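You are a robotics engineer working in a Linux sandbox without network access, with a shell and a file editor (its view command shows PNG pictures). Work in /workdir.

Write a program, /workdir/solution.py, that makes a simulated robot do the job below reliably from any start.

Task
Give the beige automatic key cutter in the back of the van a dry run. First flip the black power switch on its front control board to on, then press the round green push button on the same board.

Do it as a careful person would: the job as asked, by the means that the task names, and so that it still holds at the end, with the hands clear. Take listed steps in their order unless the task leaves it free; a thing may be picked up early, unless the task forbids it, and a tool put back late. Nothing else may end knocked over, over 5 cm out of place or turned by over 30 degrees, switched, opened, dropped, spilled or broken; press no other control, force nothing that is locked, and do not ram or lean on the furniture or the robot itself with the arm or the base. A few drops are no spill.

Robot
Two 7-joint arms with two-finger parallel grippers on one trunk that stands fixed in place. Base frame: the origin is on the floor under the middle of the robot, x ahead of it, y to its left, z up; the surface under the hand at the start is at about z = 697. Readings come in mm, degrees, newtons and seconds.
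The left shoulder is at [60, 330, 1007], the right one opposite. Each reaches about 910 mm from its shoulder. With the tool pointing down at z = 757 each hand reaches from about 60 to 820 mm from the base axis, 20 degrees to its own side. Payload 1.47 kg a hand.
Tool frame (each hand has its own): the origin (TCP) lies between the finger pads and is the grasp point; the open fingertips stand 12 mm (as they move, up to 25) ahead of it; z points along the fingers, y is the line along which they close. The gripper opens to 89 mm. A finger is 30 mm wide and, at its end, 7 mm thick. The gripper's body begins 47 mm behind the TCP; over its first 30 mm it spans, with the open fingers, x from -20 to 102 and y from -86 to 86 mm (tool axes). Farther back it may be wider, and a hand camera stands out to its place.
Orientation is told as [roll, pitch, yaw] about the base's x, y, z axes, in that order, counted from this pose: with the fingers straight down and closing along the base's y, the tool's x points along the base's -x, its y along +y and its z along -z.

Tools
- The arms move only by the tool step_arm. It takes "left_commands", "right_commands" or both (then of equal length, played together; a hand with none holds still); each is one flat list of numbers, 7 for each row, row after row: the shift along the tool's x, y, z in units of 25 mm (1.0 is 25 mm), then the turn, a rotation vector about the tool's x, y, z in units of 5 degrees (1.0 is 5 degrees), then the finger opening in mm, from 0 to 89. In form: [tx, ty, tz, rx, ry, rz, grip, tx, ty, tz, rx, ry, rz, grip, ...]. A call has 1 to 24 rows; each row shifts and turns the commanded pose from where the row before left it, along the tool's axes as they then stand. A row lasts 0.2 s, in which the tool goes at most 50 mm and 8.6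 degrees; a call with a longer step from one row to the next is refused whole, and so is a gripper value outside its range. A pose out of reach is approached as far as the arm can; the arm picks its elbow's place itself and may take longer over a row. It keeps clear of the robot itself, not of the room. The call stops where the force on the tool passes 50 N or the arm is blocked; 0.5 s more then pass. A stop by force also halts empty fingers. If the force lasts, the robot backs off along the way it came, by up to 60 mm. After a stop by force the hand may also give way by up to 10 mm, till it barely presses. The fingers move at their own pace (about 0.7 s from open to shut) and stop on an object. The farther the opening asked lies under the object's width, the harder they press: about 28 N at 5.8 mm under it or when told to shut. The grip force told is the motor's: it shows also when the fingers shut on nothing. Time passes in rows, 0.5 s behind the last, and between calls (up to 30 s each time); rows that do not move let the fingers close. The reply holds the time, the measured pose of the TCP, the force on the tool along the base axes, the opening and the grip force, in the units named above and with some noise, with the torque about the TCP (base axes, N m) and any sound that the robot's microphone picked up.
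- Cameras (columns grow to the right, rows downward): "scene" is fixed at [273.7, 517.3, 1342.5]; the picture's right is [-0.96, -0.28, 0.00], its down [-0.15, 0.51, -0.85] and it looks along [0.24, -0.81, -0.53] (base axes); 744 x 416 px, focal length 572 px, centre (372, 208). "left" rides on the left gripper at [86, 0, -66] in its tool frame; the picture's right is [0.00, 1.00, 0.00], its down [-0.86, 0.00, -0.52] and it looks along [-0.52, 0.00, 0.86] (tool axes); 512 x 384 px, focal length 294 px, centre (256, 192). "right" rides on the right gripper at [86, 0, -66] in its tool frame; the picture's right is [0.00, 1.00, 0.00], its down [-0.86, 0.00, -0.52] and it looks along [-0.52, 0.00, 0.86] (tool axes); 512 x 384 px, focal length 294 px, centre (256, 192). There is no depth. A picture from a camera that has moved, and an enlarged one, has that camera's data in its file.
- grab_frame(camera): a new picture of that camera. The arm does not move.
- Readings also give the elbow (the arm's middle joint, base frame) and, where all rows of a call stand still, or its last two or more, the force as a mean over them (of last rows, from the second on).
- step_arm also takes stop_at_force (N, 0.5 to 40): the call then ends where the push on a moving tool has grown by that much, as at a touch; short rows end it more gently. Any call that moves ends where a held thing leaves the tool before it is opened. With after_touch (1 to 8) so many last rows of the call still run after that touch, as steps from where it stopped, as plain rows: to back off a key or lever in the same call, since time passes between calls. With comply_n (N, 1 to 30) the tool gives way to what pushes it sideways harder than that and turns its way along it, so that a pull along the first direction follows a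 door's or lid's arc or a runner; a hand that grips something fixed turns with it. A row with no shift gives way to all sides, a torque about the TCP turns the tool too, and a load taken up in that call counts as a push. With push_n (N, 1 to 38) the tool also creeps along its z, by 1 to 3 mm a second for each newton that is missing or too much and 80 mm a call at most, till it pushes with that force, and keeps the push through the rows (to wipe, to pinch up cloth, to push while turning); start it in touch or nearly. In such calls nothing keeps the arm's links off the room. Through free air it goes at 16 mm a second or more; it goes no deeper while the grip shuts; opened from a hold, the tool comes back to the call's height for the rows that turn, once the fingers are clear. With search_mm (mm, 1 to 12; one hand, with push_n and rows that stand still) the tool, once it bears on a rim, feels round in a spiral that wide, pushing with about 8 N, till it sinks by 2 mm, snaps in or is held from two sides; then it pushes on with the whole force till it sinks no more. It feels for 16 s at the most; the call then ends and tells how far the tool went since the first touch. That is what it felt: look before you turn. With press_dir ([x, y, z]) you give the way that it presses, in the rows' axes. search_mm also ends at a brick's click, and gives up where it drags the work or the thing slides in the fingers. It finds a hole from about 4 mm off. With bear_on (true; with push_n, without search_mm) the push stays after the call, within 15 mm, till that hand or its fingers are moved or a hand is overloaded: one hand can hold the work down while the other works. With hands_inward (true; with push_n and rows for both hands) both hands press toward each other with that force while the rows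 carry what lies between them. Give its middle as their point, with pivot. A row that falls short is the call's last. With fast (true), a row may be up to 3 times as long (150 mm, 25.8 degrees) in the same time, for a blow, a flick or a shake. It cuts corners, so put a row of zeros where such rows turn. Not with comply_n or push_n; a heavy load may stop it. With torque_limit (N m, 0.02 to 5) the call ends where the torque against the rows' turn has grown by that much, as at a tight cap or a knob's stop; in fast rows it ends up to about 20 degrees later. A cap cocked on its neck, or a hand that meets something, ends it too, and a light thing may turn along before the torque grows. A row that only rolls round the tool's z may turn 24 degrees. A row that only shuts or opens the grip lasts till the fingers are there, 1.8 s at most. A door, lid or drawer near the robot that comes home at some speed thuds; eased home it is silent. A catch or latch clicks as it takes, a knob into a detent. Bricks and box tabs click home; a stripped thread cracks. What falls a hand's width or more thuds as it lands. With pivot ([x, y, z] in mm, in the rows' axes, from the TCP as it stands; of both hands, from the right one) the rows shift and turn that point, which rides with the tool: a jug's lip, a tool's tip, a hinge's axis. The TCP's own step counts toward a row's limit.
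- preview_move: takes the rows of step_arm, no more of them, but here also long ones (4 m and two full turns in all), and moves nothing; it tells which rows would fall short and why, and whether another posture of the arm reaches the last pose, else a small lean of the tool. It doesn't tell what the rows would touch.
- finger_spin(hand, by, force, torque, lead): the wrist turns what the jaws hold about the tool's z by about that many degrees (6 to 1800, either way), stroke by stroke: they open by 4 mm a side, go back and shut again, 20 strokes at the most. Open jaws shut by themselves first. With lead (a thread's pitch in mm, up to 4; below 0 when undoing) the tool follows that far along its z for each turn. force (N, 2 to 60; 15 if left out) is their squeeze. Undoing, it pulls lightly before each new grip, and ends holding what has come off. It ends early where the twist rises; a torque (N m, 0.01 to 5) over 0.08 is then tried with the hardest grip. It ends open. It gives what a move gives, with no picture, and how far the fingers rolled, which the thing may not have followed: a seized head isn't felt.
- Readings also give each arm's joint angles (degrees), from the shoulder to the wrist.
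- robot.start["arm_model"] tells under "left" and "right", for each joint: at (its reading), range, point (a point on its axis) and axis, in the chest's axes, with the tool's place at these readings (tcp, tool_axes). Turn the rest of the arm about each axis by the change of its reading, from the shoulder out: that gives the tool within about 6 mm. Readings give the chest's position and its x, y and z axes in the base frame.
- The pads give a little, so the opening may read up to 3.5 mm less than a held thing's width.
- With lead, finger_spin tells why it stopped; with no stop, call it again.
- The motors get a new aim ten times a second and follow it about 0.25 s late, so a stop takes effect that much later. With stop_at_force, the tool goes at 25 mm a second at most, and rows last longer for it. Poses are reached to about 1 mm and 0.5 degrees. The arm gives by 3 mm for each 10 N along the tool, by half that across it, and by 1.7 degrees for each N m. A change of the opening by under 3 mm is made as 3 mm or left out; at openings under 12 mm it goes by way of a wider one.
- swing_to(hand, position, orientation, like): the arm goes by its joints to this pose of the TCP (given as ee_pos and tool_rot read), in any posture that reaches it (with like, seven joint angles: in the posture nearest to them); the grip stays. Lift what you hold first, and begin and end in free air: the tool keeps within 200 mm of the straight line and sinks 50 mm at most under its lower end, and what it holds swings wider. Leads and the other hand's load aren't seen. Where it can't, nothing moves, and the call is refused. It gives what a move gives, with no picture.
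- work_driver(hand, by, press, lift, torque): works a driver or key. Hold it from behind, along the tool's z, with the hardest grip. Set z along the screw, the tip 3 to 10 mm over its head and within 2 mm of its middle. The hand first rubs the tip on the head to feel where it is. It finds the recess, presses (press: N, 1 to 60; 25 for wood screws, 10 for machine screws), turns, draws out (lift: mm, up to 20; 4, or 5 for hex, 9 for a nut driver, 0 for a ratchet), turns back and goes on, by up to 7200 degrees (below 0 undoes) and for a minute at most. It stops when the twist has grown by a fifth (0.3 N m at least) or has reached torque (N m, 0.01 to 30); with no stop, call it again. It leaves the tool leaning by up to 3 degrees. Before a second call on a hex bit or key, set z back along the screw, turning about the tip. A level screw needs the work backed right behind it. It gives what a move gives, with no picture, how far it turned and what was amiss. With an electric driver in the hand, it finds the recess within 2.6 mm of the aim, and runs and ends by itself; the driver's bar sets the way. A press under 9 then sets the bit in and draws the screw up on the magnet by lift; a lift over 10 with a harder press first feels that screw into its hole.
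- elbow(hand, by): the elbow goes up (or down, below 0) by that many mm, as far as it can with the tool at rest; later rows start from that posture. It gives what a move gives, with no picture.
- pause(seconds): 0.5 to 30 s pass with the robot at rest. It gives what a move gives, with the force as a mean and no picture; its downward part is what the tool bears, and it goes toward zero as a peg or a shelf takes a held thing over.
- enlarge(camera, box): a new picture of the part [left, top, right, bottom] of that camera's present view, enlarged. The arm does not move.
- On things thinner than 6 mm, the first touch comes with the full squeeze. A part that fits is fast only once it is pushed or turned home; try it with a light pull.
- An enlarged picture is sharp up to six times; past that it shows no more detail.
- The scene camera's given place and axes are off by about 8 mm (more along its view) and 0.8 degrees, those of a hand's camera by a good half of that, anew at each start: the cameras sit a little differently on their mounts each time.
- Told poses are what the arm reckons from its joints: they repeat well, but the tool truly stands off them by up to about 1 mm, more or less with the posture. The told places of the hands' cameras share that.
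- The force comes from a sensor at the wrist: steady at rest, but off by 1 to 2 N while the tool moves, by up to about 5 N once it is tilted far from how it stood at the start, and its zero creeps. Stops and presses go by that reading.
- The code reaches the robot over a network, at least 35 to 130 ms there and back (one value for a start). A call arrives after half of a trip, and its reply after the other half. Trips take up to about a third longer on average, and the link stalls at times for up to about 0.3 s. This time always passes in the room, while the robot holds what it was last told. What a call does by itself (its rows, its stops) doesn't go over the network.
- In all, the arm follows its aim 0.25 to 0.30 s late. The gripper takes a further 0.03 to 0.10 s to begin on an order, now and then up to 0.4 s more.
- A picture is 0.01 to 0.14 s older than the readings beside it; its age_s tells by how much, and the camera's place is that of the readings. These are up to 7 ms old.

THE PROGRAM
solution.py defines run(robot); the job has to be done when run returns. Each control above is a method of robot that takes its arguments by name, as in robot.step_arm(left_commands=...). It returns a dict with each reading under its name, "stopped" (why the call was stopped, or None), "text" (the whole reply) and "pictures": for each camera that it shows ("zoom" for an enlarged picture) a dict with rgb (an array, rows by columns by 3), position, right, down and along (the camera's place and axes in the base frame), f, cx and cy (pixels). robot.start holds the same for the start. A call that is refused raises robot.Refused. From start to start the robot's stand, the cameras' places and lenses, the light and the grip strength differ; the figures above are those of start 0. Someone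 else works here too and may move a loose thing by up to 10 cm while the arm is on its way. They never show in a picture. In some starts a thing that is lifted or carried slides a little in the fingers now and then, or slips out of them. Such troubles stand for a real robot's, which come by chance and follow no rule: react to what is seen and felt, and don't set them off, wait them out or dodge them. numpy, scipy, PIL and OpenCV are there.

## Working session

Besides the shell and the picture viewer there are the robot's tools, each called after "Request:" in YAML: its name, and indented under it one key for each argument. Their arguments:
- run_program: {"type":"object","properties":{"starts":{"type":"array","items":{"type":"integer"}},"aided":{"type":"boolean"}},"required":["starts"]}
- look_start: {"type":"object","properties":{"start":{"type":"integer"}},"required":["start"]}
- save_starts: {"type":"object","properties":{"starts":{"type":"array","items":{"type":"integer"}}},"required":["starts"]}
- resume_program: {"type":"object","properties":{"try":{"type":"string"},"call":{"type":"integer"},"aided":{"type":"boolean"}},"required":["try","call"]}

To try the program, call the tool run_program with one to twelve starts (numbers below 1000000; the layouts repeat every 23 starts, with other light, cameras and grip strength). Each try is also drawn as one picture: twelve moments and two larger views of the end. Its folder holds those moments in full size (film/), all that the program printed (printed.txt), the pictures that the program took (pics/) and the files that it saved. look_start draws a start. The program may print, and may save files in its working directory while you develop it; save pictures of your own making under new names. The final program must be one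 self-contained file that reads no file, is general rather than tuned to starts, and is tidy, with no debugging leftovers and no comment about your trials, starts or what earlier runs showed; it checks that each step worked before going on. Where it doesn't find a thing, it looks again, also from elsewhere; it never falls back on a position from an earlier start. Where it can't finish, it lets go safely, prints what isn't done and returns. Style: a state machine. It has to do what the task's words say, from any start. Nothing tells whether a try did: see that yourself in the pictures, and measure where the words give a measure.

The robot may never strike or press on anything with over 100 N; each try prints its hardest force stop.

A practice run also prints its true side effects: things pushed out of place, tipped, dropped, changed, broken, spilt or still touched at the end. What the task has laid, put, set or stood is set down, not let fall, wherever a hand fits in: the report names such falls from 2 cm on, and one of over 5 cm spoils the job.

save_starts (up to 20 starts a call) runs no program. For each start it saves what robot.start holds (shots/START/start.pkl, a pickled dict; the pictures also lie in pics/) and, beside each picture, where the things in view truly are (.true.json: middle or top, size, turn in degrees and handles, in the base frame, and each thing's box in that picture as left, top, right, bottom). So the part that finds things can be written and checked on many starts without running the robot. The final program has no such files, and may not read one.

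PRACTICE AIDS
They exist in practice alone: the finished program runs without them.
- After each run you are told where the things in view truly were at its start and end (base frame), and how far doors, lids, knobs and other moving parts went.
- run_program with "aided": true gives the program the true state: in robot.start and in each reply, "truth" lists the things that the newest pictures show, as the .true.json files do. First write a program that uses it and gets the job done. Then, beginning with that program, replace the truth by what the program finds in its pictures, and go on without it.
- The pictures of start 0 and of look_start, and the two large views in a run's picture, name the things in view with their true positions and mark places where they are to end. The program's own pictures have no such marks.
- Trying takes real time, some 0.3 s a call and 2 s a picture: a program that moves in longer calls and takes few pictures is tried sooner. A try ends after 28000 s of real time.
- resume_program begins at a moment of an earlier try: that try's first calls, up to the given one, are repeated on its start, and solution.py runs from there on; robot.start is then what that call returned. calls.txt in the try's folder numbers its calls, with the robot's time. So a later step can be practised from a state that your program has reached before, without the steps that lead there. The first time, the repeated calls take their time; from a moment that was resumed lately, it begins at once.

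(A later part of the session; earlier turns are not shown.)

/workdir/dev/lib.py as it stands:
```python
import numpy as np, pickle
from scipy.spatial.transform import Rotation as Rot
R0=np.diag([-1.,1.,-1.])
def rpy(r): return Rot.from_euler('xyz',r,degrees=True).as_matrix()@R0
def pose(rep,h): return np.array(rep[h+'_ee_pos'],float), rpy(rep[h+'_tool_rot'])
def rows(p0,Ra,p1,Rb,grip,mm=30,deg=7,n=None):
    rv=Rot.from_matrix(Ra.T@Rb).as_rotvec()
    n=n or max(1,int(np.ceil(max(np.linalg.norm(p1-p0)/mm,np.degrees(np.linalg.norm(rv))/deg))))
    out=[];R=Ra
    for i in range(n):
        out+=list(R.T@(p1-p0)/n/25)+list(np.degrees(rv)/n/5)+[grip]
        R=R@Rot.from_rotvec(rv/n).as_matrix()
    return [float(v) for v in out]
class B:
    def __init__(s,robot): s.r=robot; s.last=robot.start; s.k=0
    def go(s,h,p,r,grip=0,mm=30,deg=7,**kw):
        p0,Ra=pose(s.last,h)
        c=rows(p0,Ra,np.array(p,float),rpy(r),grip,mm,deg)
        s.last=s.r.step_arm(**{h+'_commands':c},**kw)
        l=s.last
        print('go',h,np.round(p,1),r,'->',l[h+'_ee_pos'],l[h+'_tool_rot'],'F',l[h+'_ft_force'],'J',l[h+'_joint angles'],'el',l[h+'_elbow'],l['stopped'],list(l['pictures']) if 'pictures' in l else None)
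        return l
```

View /workdir/runs/003_start0/film.png

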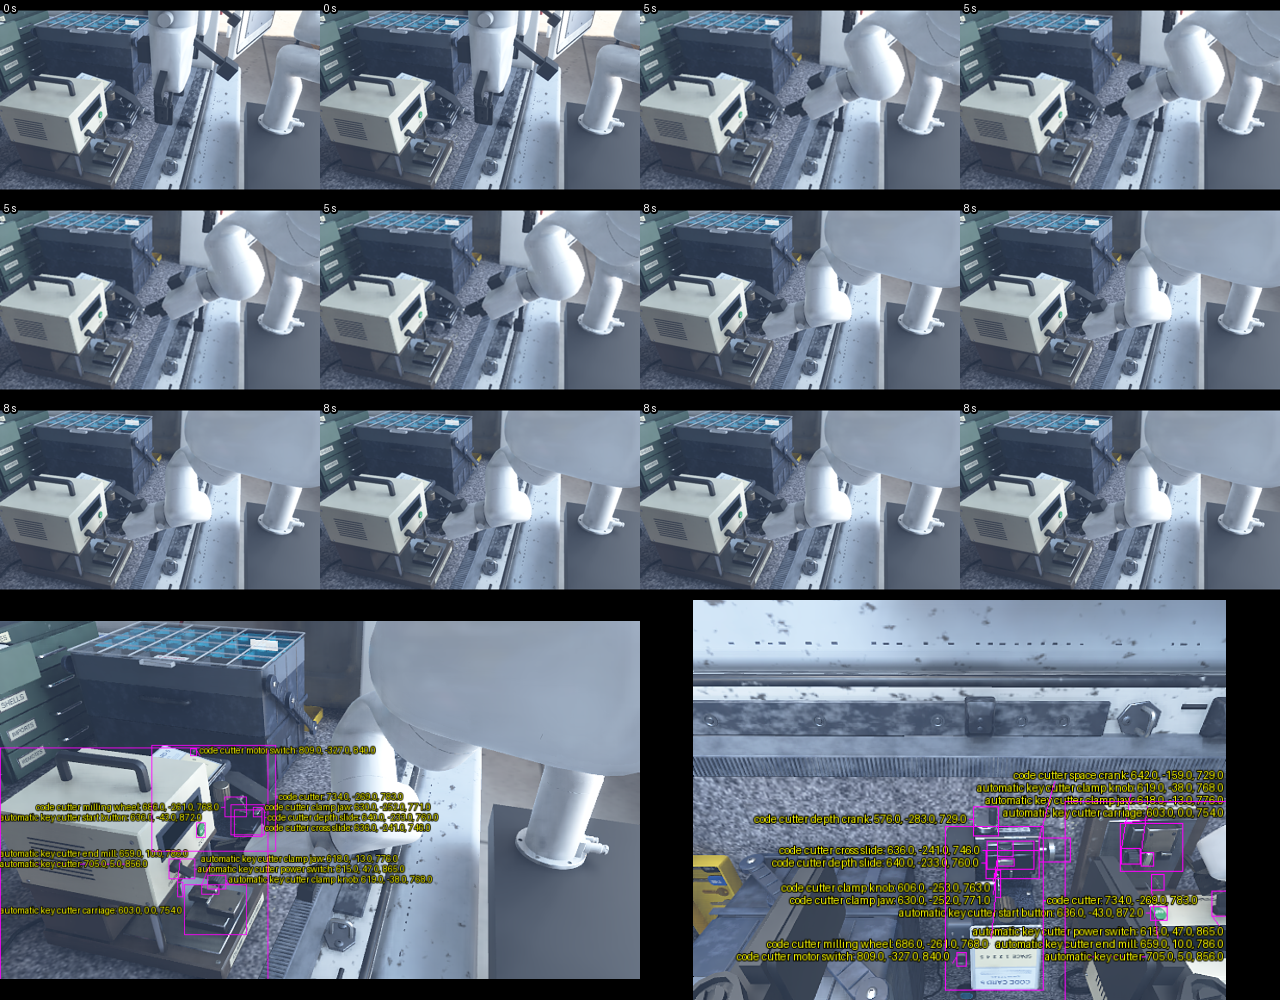

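```bash
cd /workdir; cat > dev/tile.py <<'E'
import sys,numpy as np
from PIL import Image, ImageDraw
out=sys.argv[1]; nc=int(sys.argv[2]); fs=sys.argv[3:]
ims=[Image.open(f).convert('RGB') for f in fs]
w=max(i.width for i in ims);h=max(i.height for i in ims)
nr=-(-len(ims)//nc)
M=Image.new('RGB',(w*nc,h*nr))
for k,i in enumerate(ims):
    ImageDraw.Draw(i).text((3,3),'/'.join(fs[k].split('/')[-3::2]),fill=(255,255,0))
    M.paste(i,(k%nc*w,k//nc*h))
M.save(out)
E
cd runs/003_start0/pics; python3 /workdir/dev/tile.py /workdir/dev/t.png 3 003_left.png 006_left.png 008_left.png 009_zoom.png 011_left.png 012_zoom.png
```

```text
(no output)
```

View /workdir/dev/t.png

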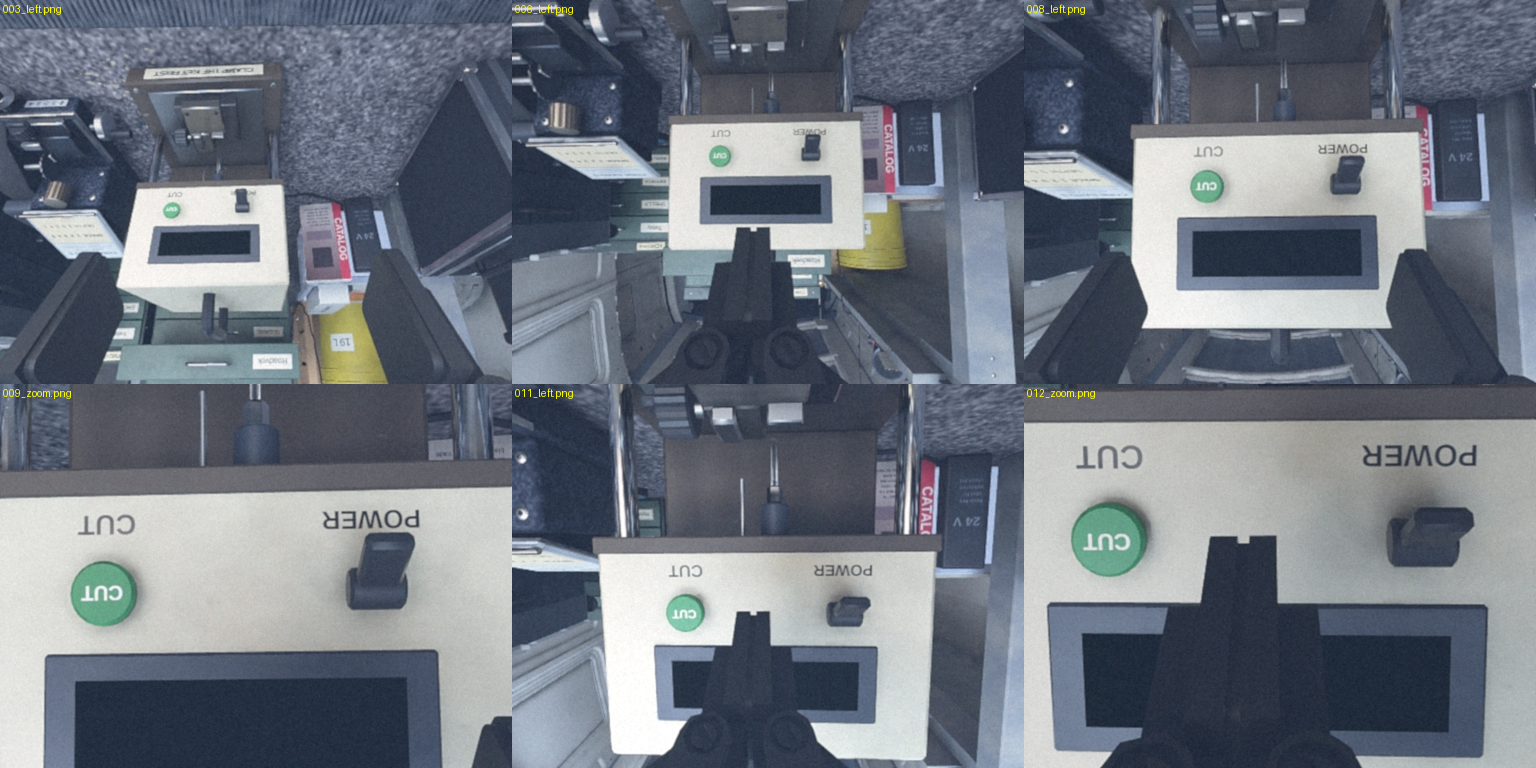

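View /workdir/runs/003_start0/pics/014_zoom.png

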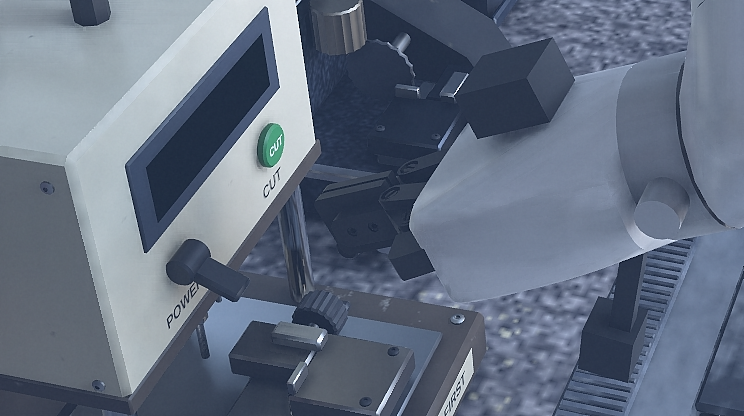

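```bash
cd /workdir; cat dev/lib.py > solution.py; cat >> solution.py <<'E'
def run(robot):
    b=B(robot)
    T={t['name']:t for t in robot.start['truth']}
    sw=np.array(T['automatic key cutter power switch']['pivot']); bt=np.array(T['automatic key cutter start button']['handles'][0])
    b.go('right',[350,-330,1100],[0,0,0],89)
    b.go('left',[400,60,1020],[0,-30,0],0)
    O=[0,-72,1.8]; R=rpy(O)
    n=np.array([1,.031,0]);up=np.array([0,0,1.])
    corner=R@np.array([-15,0,25.])
    def extra(l):
        print('   ',[x for x in l['text'].split('\n') if not x.startswith(('left_','right','chest','truth'))], l['left_wrist_torque'], {k:v for k,v in l.items() if 'sound' in k or 'hear' in k})
    b.go('left',sw-70*n-25*up-corner,O,0)
    robot.grab_frame(camera='left')
    b.go('left',sw-14*n-25*up-corner,O,0,mm=8)
    robot.grab_frame(camera='left');robot.enlarge(camera='scene',box=[170,230,290,330])
    for k,z in enumerate(np.arange(-22,6,2.)):
        back=min(3,max(0,(z+17)*.3))
        l=b.go('left',sw-(14+back)*n+z*up-corner,O,0,stop_at_force=15); extra(l)
        r=robot.grab_frame(camera='left')
        print('   angle',[t['now'] for t in r['truth'] if 'power' in t['name']])
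        if k%4==0: robot.enlarge(camera='scene',box=[170,230,290,330])
        if l['stopped']: break
    b.go('left',sw-17*n-10*up-corner,O,0,mm=8)
    b.go('left',sw-70*n-10*up-corner,O,0,mm=15)
    robot.grab_frame(camera='left')
    b.go('left',[sw[0]-90,0,920],[0,-55,0],89)
    robot.grab_frame(camera='left');robot.enlarge(camera='left',box=[130,80,390,275])
    low=R@np.array([15,0,25.])
    b.go('left',bt-50*n-corner,O,0)
    robot.grab_frame(camera='left')
    b.go('left',bt-6*n-corner,O,0,mm=8)
    robot.grab_frame(camera='left')
    for d in np.arange(-4,8,1.):
        l=b.go('left',bt+d*n-corner,O,0,stop_at_force=15); extra(l)
        r=robot.grab_frame(camera='left')
        print('   slide',[t['now'] for t in r['truth'] if 'button' in t['name']])
        if l['stopped'] or abs(l['left_ft_force'][0])>16: break
    robot.enlarge(camera='scene',box=[170,200,290,300])
    l=b.go('left',bt-50*n-corner,O,0,mm=15); extra(l)
    l=b.go('left',[sw[0]-90,0,920],[0,-55,0],89); extra(l)
    for i in range(4):
        r=robot.grab_frame(camera='left'); print([(t['name'],t.get('now')) for t in r['truth']])
        extra(robot.pause(seconds=2))
E
```

```text
(no output)
```

Request:
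run_program:
  starts: [0]
  aided: true

```text
start 0: the program ran to its end; ended at 54 s after 84 calls; force stops 0; side effects: none; picture: runs/004_start0/film.png
truly, at the start (base frame, mm): automatic key cutter power switch middle [615.0, 47.0, 865.0], turned to -0.0 degrees (shut 0.0, open 50.0); automatic key cutter start button middle [636.0, -43.0, 872.0], slid to -0.0 (shut 0.0, open 2.0); code cutter clamp knob middle [606.0, -253.0, 763.0], turned to 0.0 degrees (shut 0.0, open 180.0); automatic key cutter clamp jaw middle [618.0, -13.0, 776.0], slid to 0.0 (shut 0.0, open 6.0); automatic key cutter clamp knob middle [619.0, -38.0, 768.0], turned to 0.0 degrees (shut 0.0, open 180.0); automatic key cutter carriage middle [603.0, 0.0, 754.0], slid to 0.0 (shut 0.0, open 50.0); code cutter clamp jaw middle [630.0, -252.0, 771.0], slid to 0.0 (shut 0.0, open 6.0); automatic key cutter end mill middle [659.0, 10.0, 786.0], turned to -0.0 degrees (shut 0.0, open 360.0); code cutter depth slide middle [640.0, -233.0, 760.0], slid to 0.0 (shut 0.0, open 12.0); code cutter depth crank middle [576.0, -283.0, 729.0], turned to 0.0 degrees (shut 0.0, open 360.0); code cutter cross slide middle [636.0, -241.0, 746.0], slid to 0.0 (shut 0.0, open 17.0)
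truly, at the end (base frame, mm): automatic key cutter power switch middle [615.0, 47.0, 878.0], turned to 49.9 degrees (shut 0.0, open 50.0); automatic key cutter start button middle [636.0, -43.0, 872.0], slid to -0.0 (shut 0.0, open 2.0); automatic key cutter clamp jaw middle [618.0, -13.0, 776.0], slid to 0.0 (shut 0.0, open 6.0); automatic key cutter clamp knob middle [619.0, -38.0, 768.0], turned to 0.0 degrees (shut 0.0, open 180.0); automatic key cutter carriage middle [603.0, 0.0, 754.0], slid to 0.0 (shut 0.0, open 50.0); automatic key cutter end mill middle [659.0, 10.0, 786.0], turned to -0.0 degrees (shut 0.0, open 360.0); automatic key cutter middle [705.0, 5.0, 856.0], turned -88.0 degrees; code cutter space crank middle [642.0, -159.0, 729.0], turned to 0.0 degrees (shut 0.0, open 1440.0); code cutter depth slide middle [640.0, -233.0, 760.0], slid to 0.0 (shut 0.0, open 12.0); code cutter clamp knob middle [606.0, -253.0, 763.0], turned to 0.0 degrees (shut 0.0, open 180.0); code cutter clamp jaw middle [630.0, -252.0, 771.0], slid to 0.0 (shut 0.0, open 6.0); code cutter cross slide middle [636.0, -241.0, 746.0], slid to 0.0 (shut 0.0, open 17.0); code cutter milling wheel middle [686.0, -261.0, 768.0], turned to 0.0 degrees (shut 0.0, open 360.0); code cutter depth crank middle [576.0, -283.0, 729.0], turned to 0.0 degrees (shut 0.0, open 360.0); code cutter middle [734.0, -269.0, 783.0], turned -88.0 degrees; parts cup middle [719.0, -466.0, 975.0], turned -90.0 degrees
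truly, parts that move: automatic key cutter power switch turns from 0 (shut) to 50 (open) degrees: -0 at the start, -0 to 49.9 on the way, 49.9 at the end; automatic key cutter start button slides from 0 (shut) to 2 (open) mm: -0 at the start, -0 to 2 on the way, -0 at the end; code cutter clamp knob turns from 0 (shut) to 180 (open) degrees: 0 at the start, 0 to 0 on the way, 0 at the end; automatic key cutter clamp jaw slides from 0 (shut) to 6 (open) mm: 0 at the start, 0 to 0 on the way, 0 at the end; automatic key cutter clamp knob turns from 0 (shut) to 180 (open) degrees: 0 at the start, 0 to 0 on the way, 0 at the end; automatic key cutter carriage slides from 0 (shut) to 50 (open) mm: 0 at the start, 0 to 0 on the way, 0 at the end; code cutter clamp jaw slides from 0 (shut) to 6 (open) mm: 0 at the start, 0 to 0 on the way, 0 at the end; automatic key cutter end mill turns from 0 (shut) to 360 (open) degrees: -0 at the start, -0 to -0 on the way, -0 at the end
 the tool's z of: [110.0, -230.0]"] [0.05, 0.05, 0.0] {}
[('automatic key cutter power switch', 49.9), ('automatic key cutter start button', -0.0), ('automatic key cutter clamp jaw', 0.0), ('automatic key cutter clamp knob', 0.0), ('automatic key cutter carriage', 0.0), ('automatic key cutter end mill', -0.0), ('automatic key cutter', None), ('code cutter space crank', 0.0), ('code cutter depth slide', 0.0), ('code cutter clamp knob', 0.0), ('code cutter clamp jaw', 0.0), ('code cutter cross slide', 0.0), ('code cutter milling wheel', 0.0), ('code cutter depth crank', 0.0), ('code cutter', None), ('parts cup', None)]
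    ['clock: 46.0'] [0.01, 0.05, -0.04] {}
[('automatic key cutter power switch', 49.9), ('automatic key cutter start button', -0.0), ('automatic key cutter clamp jaw', 0.0), ('automatic key cutter clamp knob', 0.0), ('automatic key cutter carriage', 0.0), ('automatic key cutter end mill', -0.0), ('automatic key cutter', None), ('code cutter space crank', 0.0), ('code cutter depth slide', 0.0), ('code cutter clamp knob', 0.0), ('code cutter clamp jaw', 0.0), ('code cutter cross slide', 0.0), ('code cutter milling wheel', 0.0), ('code cutter depth crank', 0.0), ('code cutter', None), ('parts cup', None)]
    ['clock: 48.6'] [0.02, 0.03, -0.03] {}
[('automatic key cutter power switch', 49.9), ('automatic key cutter start button', -0.0), ('automatic key cutter clamp jaw', 0.0), ('automatic key cutter clamp knob', 0.0), ('automatic key cutter carriage', 0.0), ('automatic key cutter end mill', -0.0), ('automatic key cutter', None), ('code cutter space crank', 0.0), ('code cutter depth slide', 0.0), ('code cutter clamp knob', 0.0), ('code cutter clamp jaw', 0.0), ('code cutter cross slide', 0.0), ('code cutter milling wheel', 0.0), ('code cutter depth crank', 0.0), ('code cutter', None), ('parts cup', None)]
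    ['clock: 51.2'] [0.01, 0.0, -0.05] {}
[('automatic key cutter power switch', 49.9), ('automatic key cutter start button', -0.0), ('automatic key cutter clamp jaw', 0.0), ('automatic key cutter clamp knob', 0.0), ('automatic key cutter carriage', 0.0), ('automatic key cutter end mill', -0.0), ('automatic key cutter', None), ('code cutter space crank', 0.0), ('code cutter depth slide', 0.0), ('code cutter clamp knob', 0.0), ('code cutter clamp jaw', 0.0), ('code cutter cross slide', 0.0), ('code cutter milling wheel', 0.0), ('code cutter depth crank', 0.0), ('code cutter', None), ('parts cup', None)]
    ['clock: 53.9'] [0.01, 0.03, -0.04] {}
```

```bash
cd /workdir; sed -e 's/ J \[.*\] el \[[^]]*\]//' -e 's/"left joints allow[^"]*"//' -e 's/\[0, -72, 1.8\]//' runs/004_start0/printed.txt | cut -c1-220 | head -90; ls runs/004_start0/pics | grep png | tr '\n' ' '
```

```text
go right [ 350 -330 1100] [0, 0, 0] -> [349.0, -330.2, 1099.6] [0.2, 0.0, 0.0] F [-0.4, 0.2, -0.2] None []
go left [ 400   60 1020] [0, -30, 0] -> [399.8, 60.0, 1020.1] [-0.1, -29.9, 0.1] F [-0.6, -0.1, 0.4] None []
go left [530.6  43.9 840.5]  -> [531.2, 43.2, 840.5] [0.3, -72.1, 1.0] F [0.1, 0.2, 0.9] None []
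go left [586.6  45.7 840.5]  -> [586.5, 47.0, 839.9] [1.0, -72.0, 1.5] F [-0.2, 0.3, 0.3] None []
go left [586.6  45.7 843.5]  -> [586.2, 46.0, 844.1] [-0.8, -72.2, 2.6] F [-0.2, 0.2, 0.5] None []
    ['clock: 8.7', ] [0.03, 0.01, -0.05] {}
   angle [-0.0]
go left [586.6  45.7 845.5]  -> [586.8, 45.6, 844.7] [-0.8, -71.8, 2.3] F [0.3, 0.3, 0.2] None []
    ['clock: 9.9', ] [0.01, 0.01, -0.07] {}
   angle [-0.0]
go left [586.6  45.7 847.5]  -> [586.5, 45.1, 847.7] [0.9, -71.7, 0.7] F [-0.1, 0.1, 0.2] None []
    ['clock: 10.7', ] [0.03, 0.06, -0.01] {}
   angle [0.2]
go left [586.3  45.7 849.5]  -> [585.4, 45.9, 849.0] [0.0, -71.9, 1.9] F [-2.4, -0.8, -1.7] None []
    ['clock: 12.3', ] [0.02, 0.13, -0.09] {}
   angle [2.6]
go left [585.7  45.6 851.5]  -> [584.7, 45.8, 849.5] [0.0, -71.8, 1.8] F [-3.9, -1.1, -3.4] None []
    ['clock: 13.2', ] [0.03, 0.1, -0.08] {}
   angle [5.2]
go left [585.1  45.6 853.5]  -> [583.4, 45.8, 853.1] [0.0, -71.7, 1.9] F [-7.6, 0.8, -6.6] None []
    ['clock: 14.1', ] [0.01, 0.08, -0.05] {}
   angle [12.3]
go left [584.5  45.6 855.5]  -> [587.5, 45.1, 857.7] [-0.8, -72.9, 2.7] F [0.0, 0.2, 0.6] None []
    ['clock: 15.8', , 'heard: click'] [0.02, 0.03, -0.05] {'heard': 'click'}
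   angle [49.9]
go left [583.9  45.6 857.5]  -> [584.4, 45.7, 857.4] [0.5, -72.2, 1.5] F [0.0, -0.1, 0.5] None []
    ['clock: 17.4', ] [0.03, 0.02, -0.02] {}
   angle [49.9]
go left [583.6  45.6 859.5]  -> [583.4, 46.0, 860.0] [0.1, -71.8, 1.4] F [-0.1, 0.4, 0.4] None []
    ['clock: 18.2', ] [0.01, -0.01, -0.09] {}
   angle [49.9]
go left [583.6  45.6 861.5]  -> [583.8, 45.0, 861.1] [0.1, -71.7, 1.9] F [-0.1, 0.3, 0.4] None []
    ['clock: 19.2', ] [0.02, 0.02, -0.07] {}
   angle [49.9]
go left [583.6  45.6 863.5]  -> [583.6, 46.4, 863.8] [0.5, -72.2, 1.0] F [-0.2, 0.3, 0.2] None []
    ['clock: 20.0', ] [0.02, -0.02, -0.06] {}
   angle [49.9]
go left [583.6  45.6 865.5]  -> [583.5, 45.3, 865.2] [-1.1, -72.4, 3.0] F [-0.2, 0.7, 0.6] None []
    ['clock: 20.9', ] [0.01, 0.02, -0.13] {}
   angle [49.9]
go left [583.6  45.6 867.5]  -> [583.9, 45.6, 868.6] [0.0, -71.8, 2.0] F [-0.2, 0.2, 0.7] None []
    ['clock: 21.7', ] [0.02, 0.03, -0.06] {}
   angle [49.9]
go left [583.6  45.6 869.5]  -> [583.7, 45.3, 869.1] [0.1, -71.8, 1.9] F [0.0, 0.2, 0.5] None []
    ['clock: 22.7', ] [0.03, 0.01, -0.05] {}
   angle [49.9]
go left [583.6  45.6 855.5]  -> [583.4, 46.1, 855.0] [0.5, -72.2, 1.0] F [-0.1, 0.6, 0.4] None []
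go left [530.6  43.9 855.5]  -> [530.7, 44.0, 856.1] [0.0, -71.7, 2.0] F [-0.2, 0.0, 0.7] None []
go left [539.   0. 920.] [0, -55, 0] -> [538.2, -0.9, 919.4] [0.4, -55.1, -0.5] F [-0.1, 0.2, 0.6] None []
go left [554.6 -45.4 865.5]  -> [555.0, -45.6, 866.2] [-0.9, -72.1, 2.5] F [-0.3, 0.3, 0.7] None []
go left [598.6 -44.1 865.5]  -> [598.4, -43.3, 864.6] [-0.8, -72.1, 2.4] F [0.0, 0.3, 0.7] None []
go left [600.6 -44.  865.5]  -> [600.4, -44.8, 866.2] [0.7, -72.0, 1.4] F [-0.1, 0.3, 0.3] None []
    ['clock: 30.8', ] [0.02, -0.01, -0.07] {}
   slide [-0.0]
go left [601.6 -44.  865.5]  -> [601.9, -44.0, 864.9] [0.8, -72.0, 1.0] F [-0.4, 0.0, 0.8] None []
    ['clock: 31.8', ] [0.03, 0.03, -0.06] {}
   slide [-0.0]
go left [602.6 -44.  865.5]  -> [603.2, -43.3, 865.9] [-0.7, -72.1, 2.3] F [0.0, 0.4, 0.6] None []
    ['clock: 32.7', ] [0.02, 0.05, -0.09] {}
   slide [-0.0]
go left [603.6 -43.9 865.5]  -> [603.2, -44.3, 865.1] [-0.1, -71.7, 2.1] F [-0.4, 0.3, 0.5] None []
    ['clock: 33.5', ] [0.01, -0.01, -0.08] {}
   slide [-0.0]
go left [604.6 -43.9 865.5]  -> [604.5, -43.4, 865.2] [0.0, -71.8, 2.0] F [-0.3, 0.6, 0.5] None []
    ['clock: 34.4', ] [0.02, 0.02, -0.1] {}
   slide [-0.0]
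go left [605.6 -43.9 865.5]  -> [605.5, -44.6, 866.4] [0.4, -72.3, 1.0] F [-0.8, 0.1, 0.8] None []
    ['clock: 35.2', ] [0.02, -0.01, -0.08] {}
   slide [-0.0]
go left [606.6 -43.8 865.5]  -> [605.8, -44.2, 865.0] [0.0, -71.8, 1.9] F [-1.4, -0.5, 0.1] None []
    ['clock: 36.1', ] [0.03, -0.04, -0.05] {}
   slide [0.5]
go left [607.6 -43.8 865.5]  -> [607.3, -43.9, 865.2] [0.1, -71.7, 1.7] F [-2.9, -0.4, 0.4] None []
    ['clock: 36.9', , 'heard: click'] [0.02, 0.0, -0.07] {'heard': 'click'}
   slide [2.0]
go left [608.6 -43.8 865.5]  -> [607.5, -43.9, 865.0] [-0.8, -72.2, 2.4] F [-5.5, 0.1, 0.8] None []
    ['clock: 37.8', ] [0.02, 0.04, -0.06] {}
   slide [2.0]
go left [609.6 -43.7 865.5]  -> [607.6, -44.0, 865.1] [0.8, -72.0, 1.3] F [-9.4, 1.0, 1.1] None []
    ['clock: 38.6', ] [0.0, -0.05, 0.0] {}
   slide [2.0]
go left [610.6 -43.7 865.5]  -> [607.8, -44.0, 865.0] [-0.5, -72.1, 2.4] F [-15.4, 4.1, 2.9] None []
    ['clock: 39.5', ] [0.01, -0.13, 0.02] {}
   slide [2.0]
go left [611.6 -43.7 865.5]  -> [607.8, -43.9, 865.0] [-0.4, -72.1, 2.1] F [-20.3, 5.4, 3.3] None []
    ['clock: 40.4', ] [-0.04, -0.16, 0.06] {}
   slide [2.0]
go left [554.6 -45.4 865.5]  -> [566.1, -43.8, 867.4] [0.8, -72.0, 1.0] F [0.3, 0.3, 0.6] None []
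    ['clock: 41.9', ] [0.01, 0.04, -0.05] {}
go left [539.   0. 920.] [0, -55, 0] -> [539.0, -0.1, 919.6] [-0.1, -55.1, 0.0] F [0.5, -0.2, 0.5] None []
000_left.png 000_right.png 000_scene.png 005_left.png 007_left.png 008_zoom.png 010_left.png 011_zoom.png 013_left.png 015_left.png 018_left.png 020_left.png 021_zoom.png 023_left.png 025_left.png 028_left.png 030_left.png 031_zoom.png 033_left.png 035_left.png 037_left.png 039_left.png 040_zoom.png 043_left.png 046_left.png 048_left.png 049_zoom.png 052_left.png 054_left.png 056_left.png 058_left.png 060_left.png 063_left.png 065_left.png 067_left.png 069_left.png 071_left.png 073_left.png 076_left.png 078_left.png 080_left.png 081_zoom.png 084_left.png 087_left.png 089_left.png 092_left.png 
```

```bash
cd /workdir/runs/004_start0/pics; python3 /workdir/dev/tile.py /workdir/dev/t.png 3 005_left.png 007_left.png 023_left.png 025_left.png 046_left.png 049_zoom.png 054_left.png 080_left.png 092_left.png; python3 /workdir/dev/tile.py /workdir/dev/t2.png 2 008_zoom.png 021_zoom.png 040_zoom.png 081_zoom.png
```

```text
(no output)
```

View /workdir/dev/t.png

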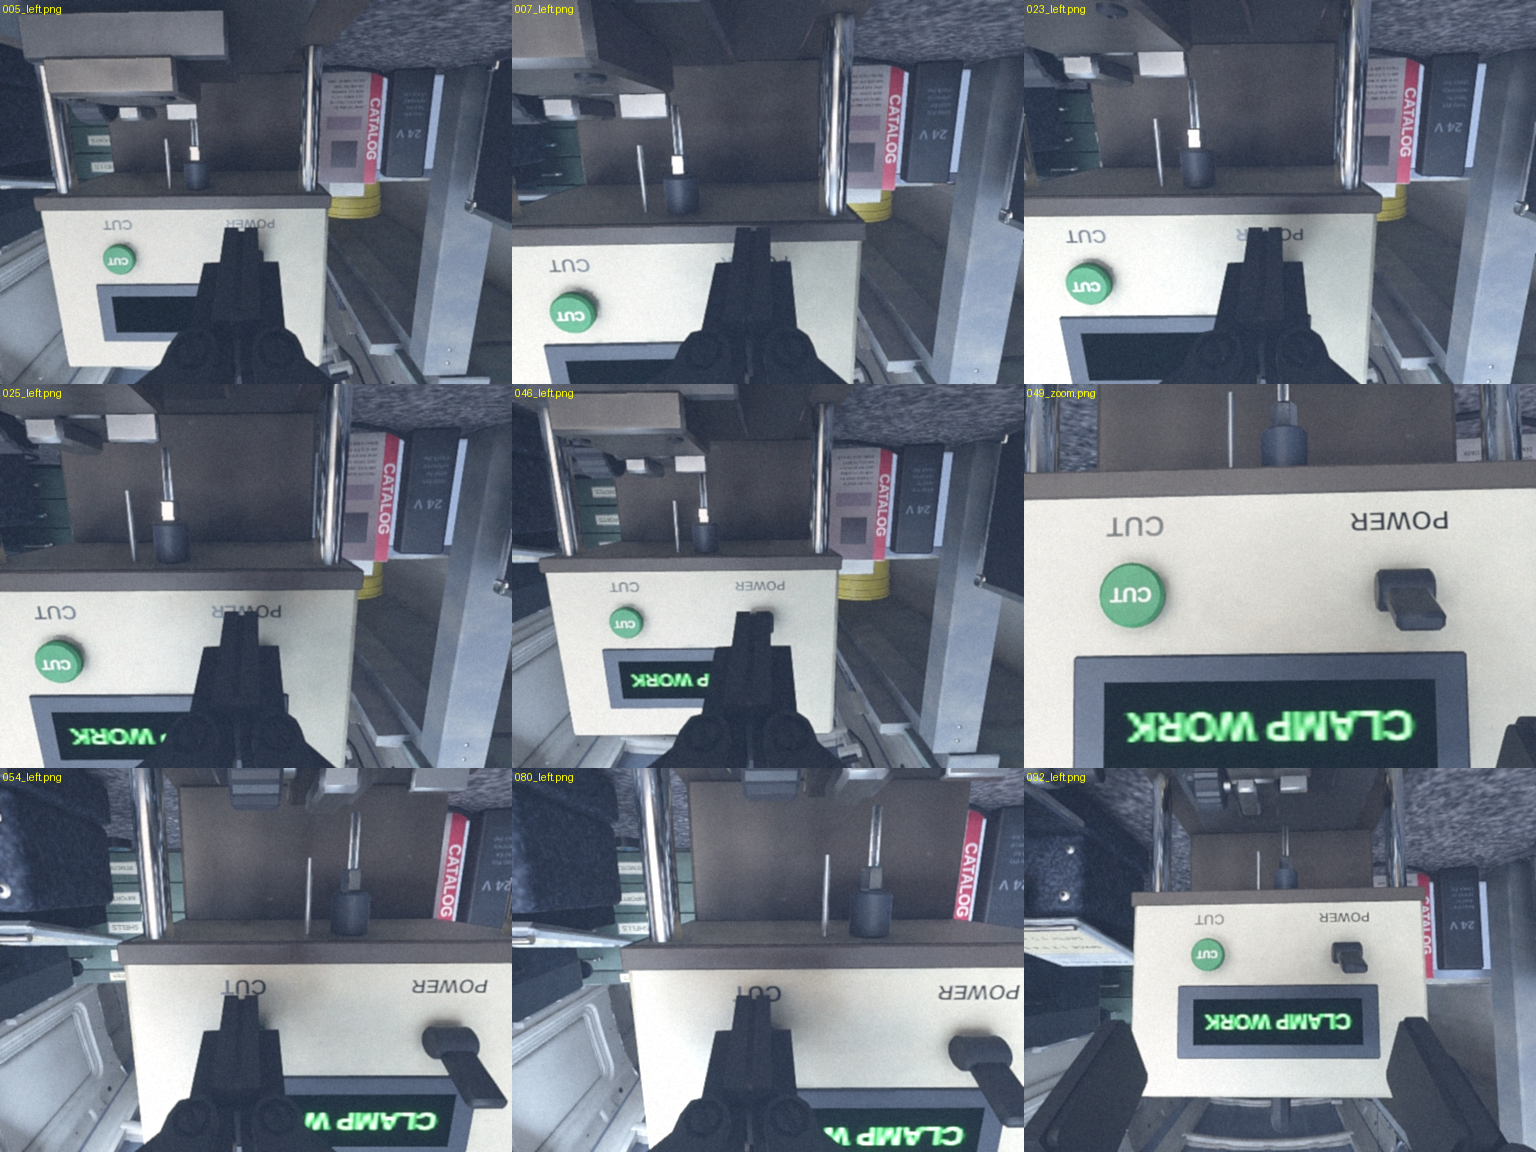

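View /workdir/dev/t2.png

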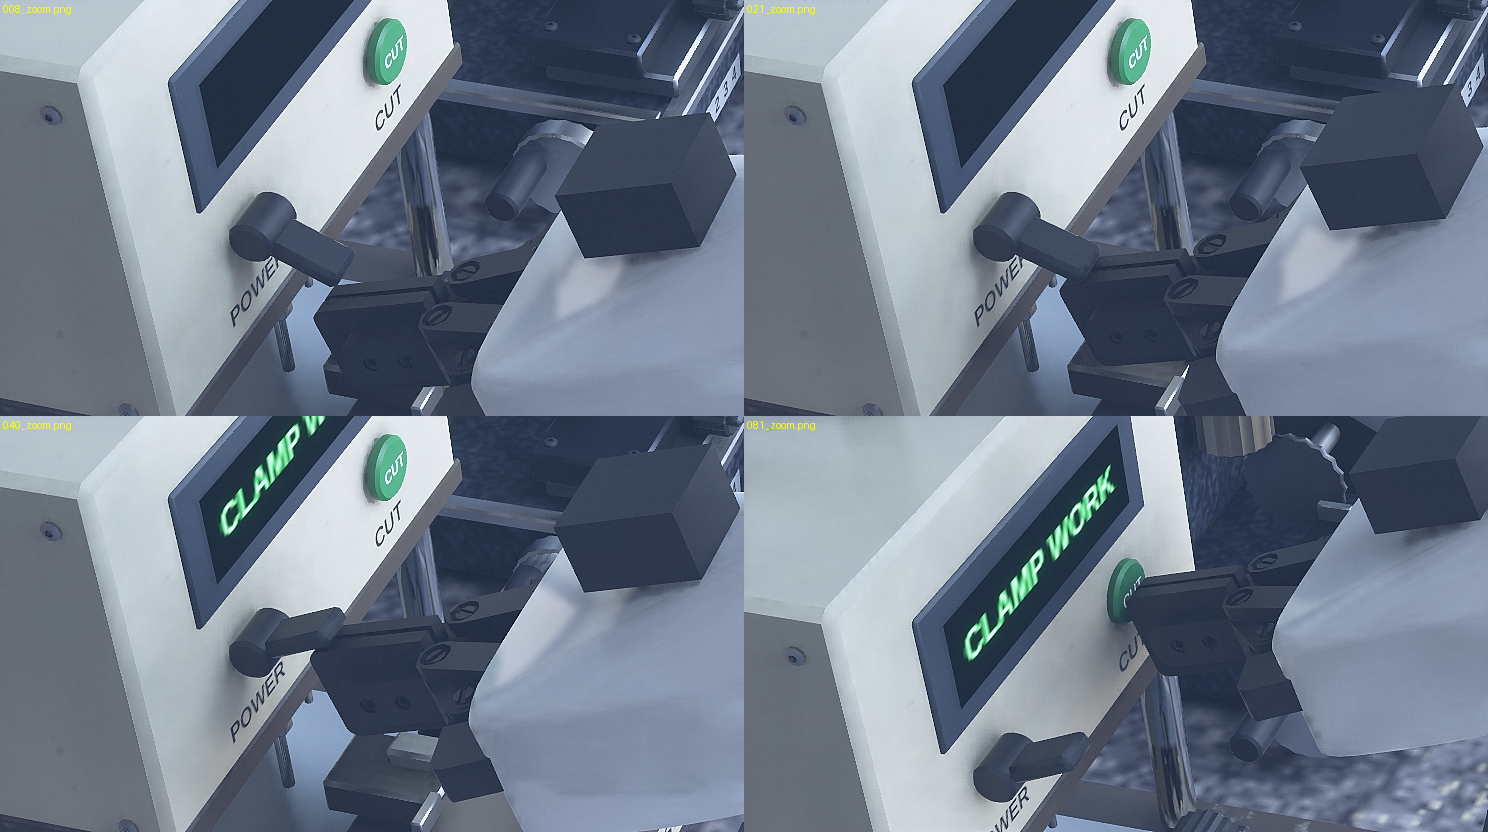

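```bash
cd /workdir; cat dev/lib.py > solution.py; cat >> solution.py <<'E'
def run(robot):
    b=B(robot)
    T={t['name']:t for t in robot.start['truth']}
    sw=np.array(T['automatic key cutter power switch']['pivot']); bt=np.array(T['automatic key cutter start button']['handles'][0])
    D={'sw':sw,'bt':bt}
    def snap(name,box=None):
        r=robot.grab_frame(camera='left') if box is None else robot.enlarge(camera='left',box=box)
        p=dict(list(r['pictures'].values())[0]); p['tcp']=pose(b.last,'left'); p['w']=b.last['left_width']; p['keys']=list(r)
        D[name]=p
    b.go('right',[350,-310,1110],[0,0,0],89)
    b.go('left',[400,50,1040],[0,-30,0],89); snap('s1')
    b.go('left',[400,-50,1040],[0,-30,0],89); snap('s2')
    O=[0,-72,1.8]; R=rpy(O)
    n=np.array([1,.031,0]);up=np.array([0,0,1.]);lf=np.cross(up,n)
    corner=R@np.array([-15,0,25.]); cam=R@np.array([86,0,-66.]); low=R@np.array([15,0,25.])
    mid=(sw+bt)/2
    b.go('left',mid-200*n+8*up-25*lf-cam,O,0); snap('m1'); snap('m1z',[106,30,406,255])
    b.go('left',mid-200*n+8*up+55*lf-cam,O,0); snap('m2'); snap('m2z',[56,30,356,255])
    ray=(low-cam)/((low-cam)@n)
    b.go('left',mid-8*up-65*ray-low,O,0); snap('c0'); snap('c0z',[192,180,320,276])
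    b.go('left',mid-8*up-65*ray-low,O,20); snap('c20z',[176,170,336,290])
    b.go('left',sw-60*n-30*up-corner,O,0); snap('pre')
    b.go('left',sw-8*n-30*up-corner,O,0,mm=8)
    d=(up-0.36*n)
    p=np.array(b.last['left_ee_pos']); Rr=pose(b.last,'left')[1]
    for k in range(17):
        l=robot.step_arm(left_commands=[float(v) for v in Rr.T@d*2/25]+[0,0,0,0])
        b.last=l
        print('FLIP',k,np.round(np.array(l['left_ee_pos'])+corner-sw,1),l['left_ft_force'],l.get('heard'),[t['now'] for t in l.get('truth',[]) if 'power' in t['name']])
    b.go('left',sw-65*n-5*up-corner,O,0,mm=15)
    b.go('left',mid-200*n+8*up+55*lf-cam,O,0); snap('o2')
    b.go('left',mid-200*n+8*up-25*lf-cam,O,0); snap('o1')
    b.go('left',bt-50*n-corner+2*up,O,0)
    b.go('left',bt-8*n-corner+2*up,O,0,mm=8)
    Rr=pose(b.last,'left')[1]
    l=robot.step_arm(left_commands=([float(v) for v in Rr.T@n/25]+[0,0,0,0])*18,stop_at_force=8); b.last=l
    print('PRESS',np.round(np.array(l['left_ee_pos'])+corner-bt,1),l['left_ft_force'],l.get('heard'),l['stopped']); print(l['text'])
    b.go('left',bt-50*n-corner,O,0,mm=15); print(b.last.get('heard'))
    pickle.dump(D,open('data.pkl','wb'))
E
```

```text
(no output)
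```

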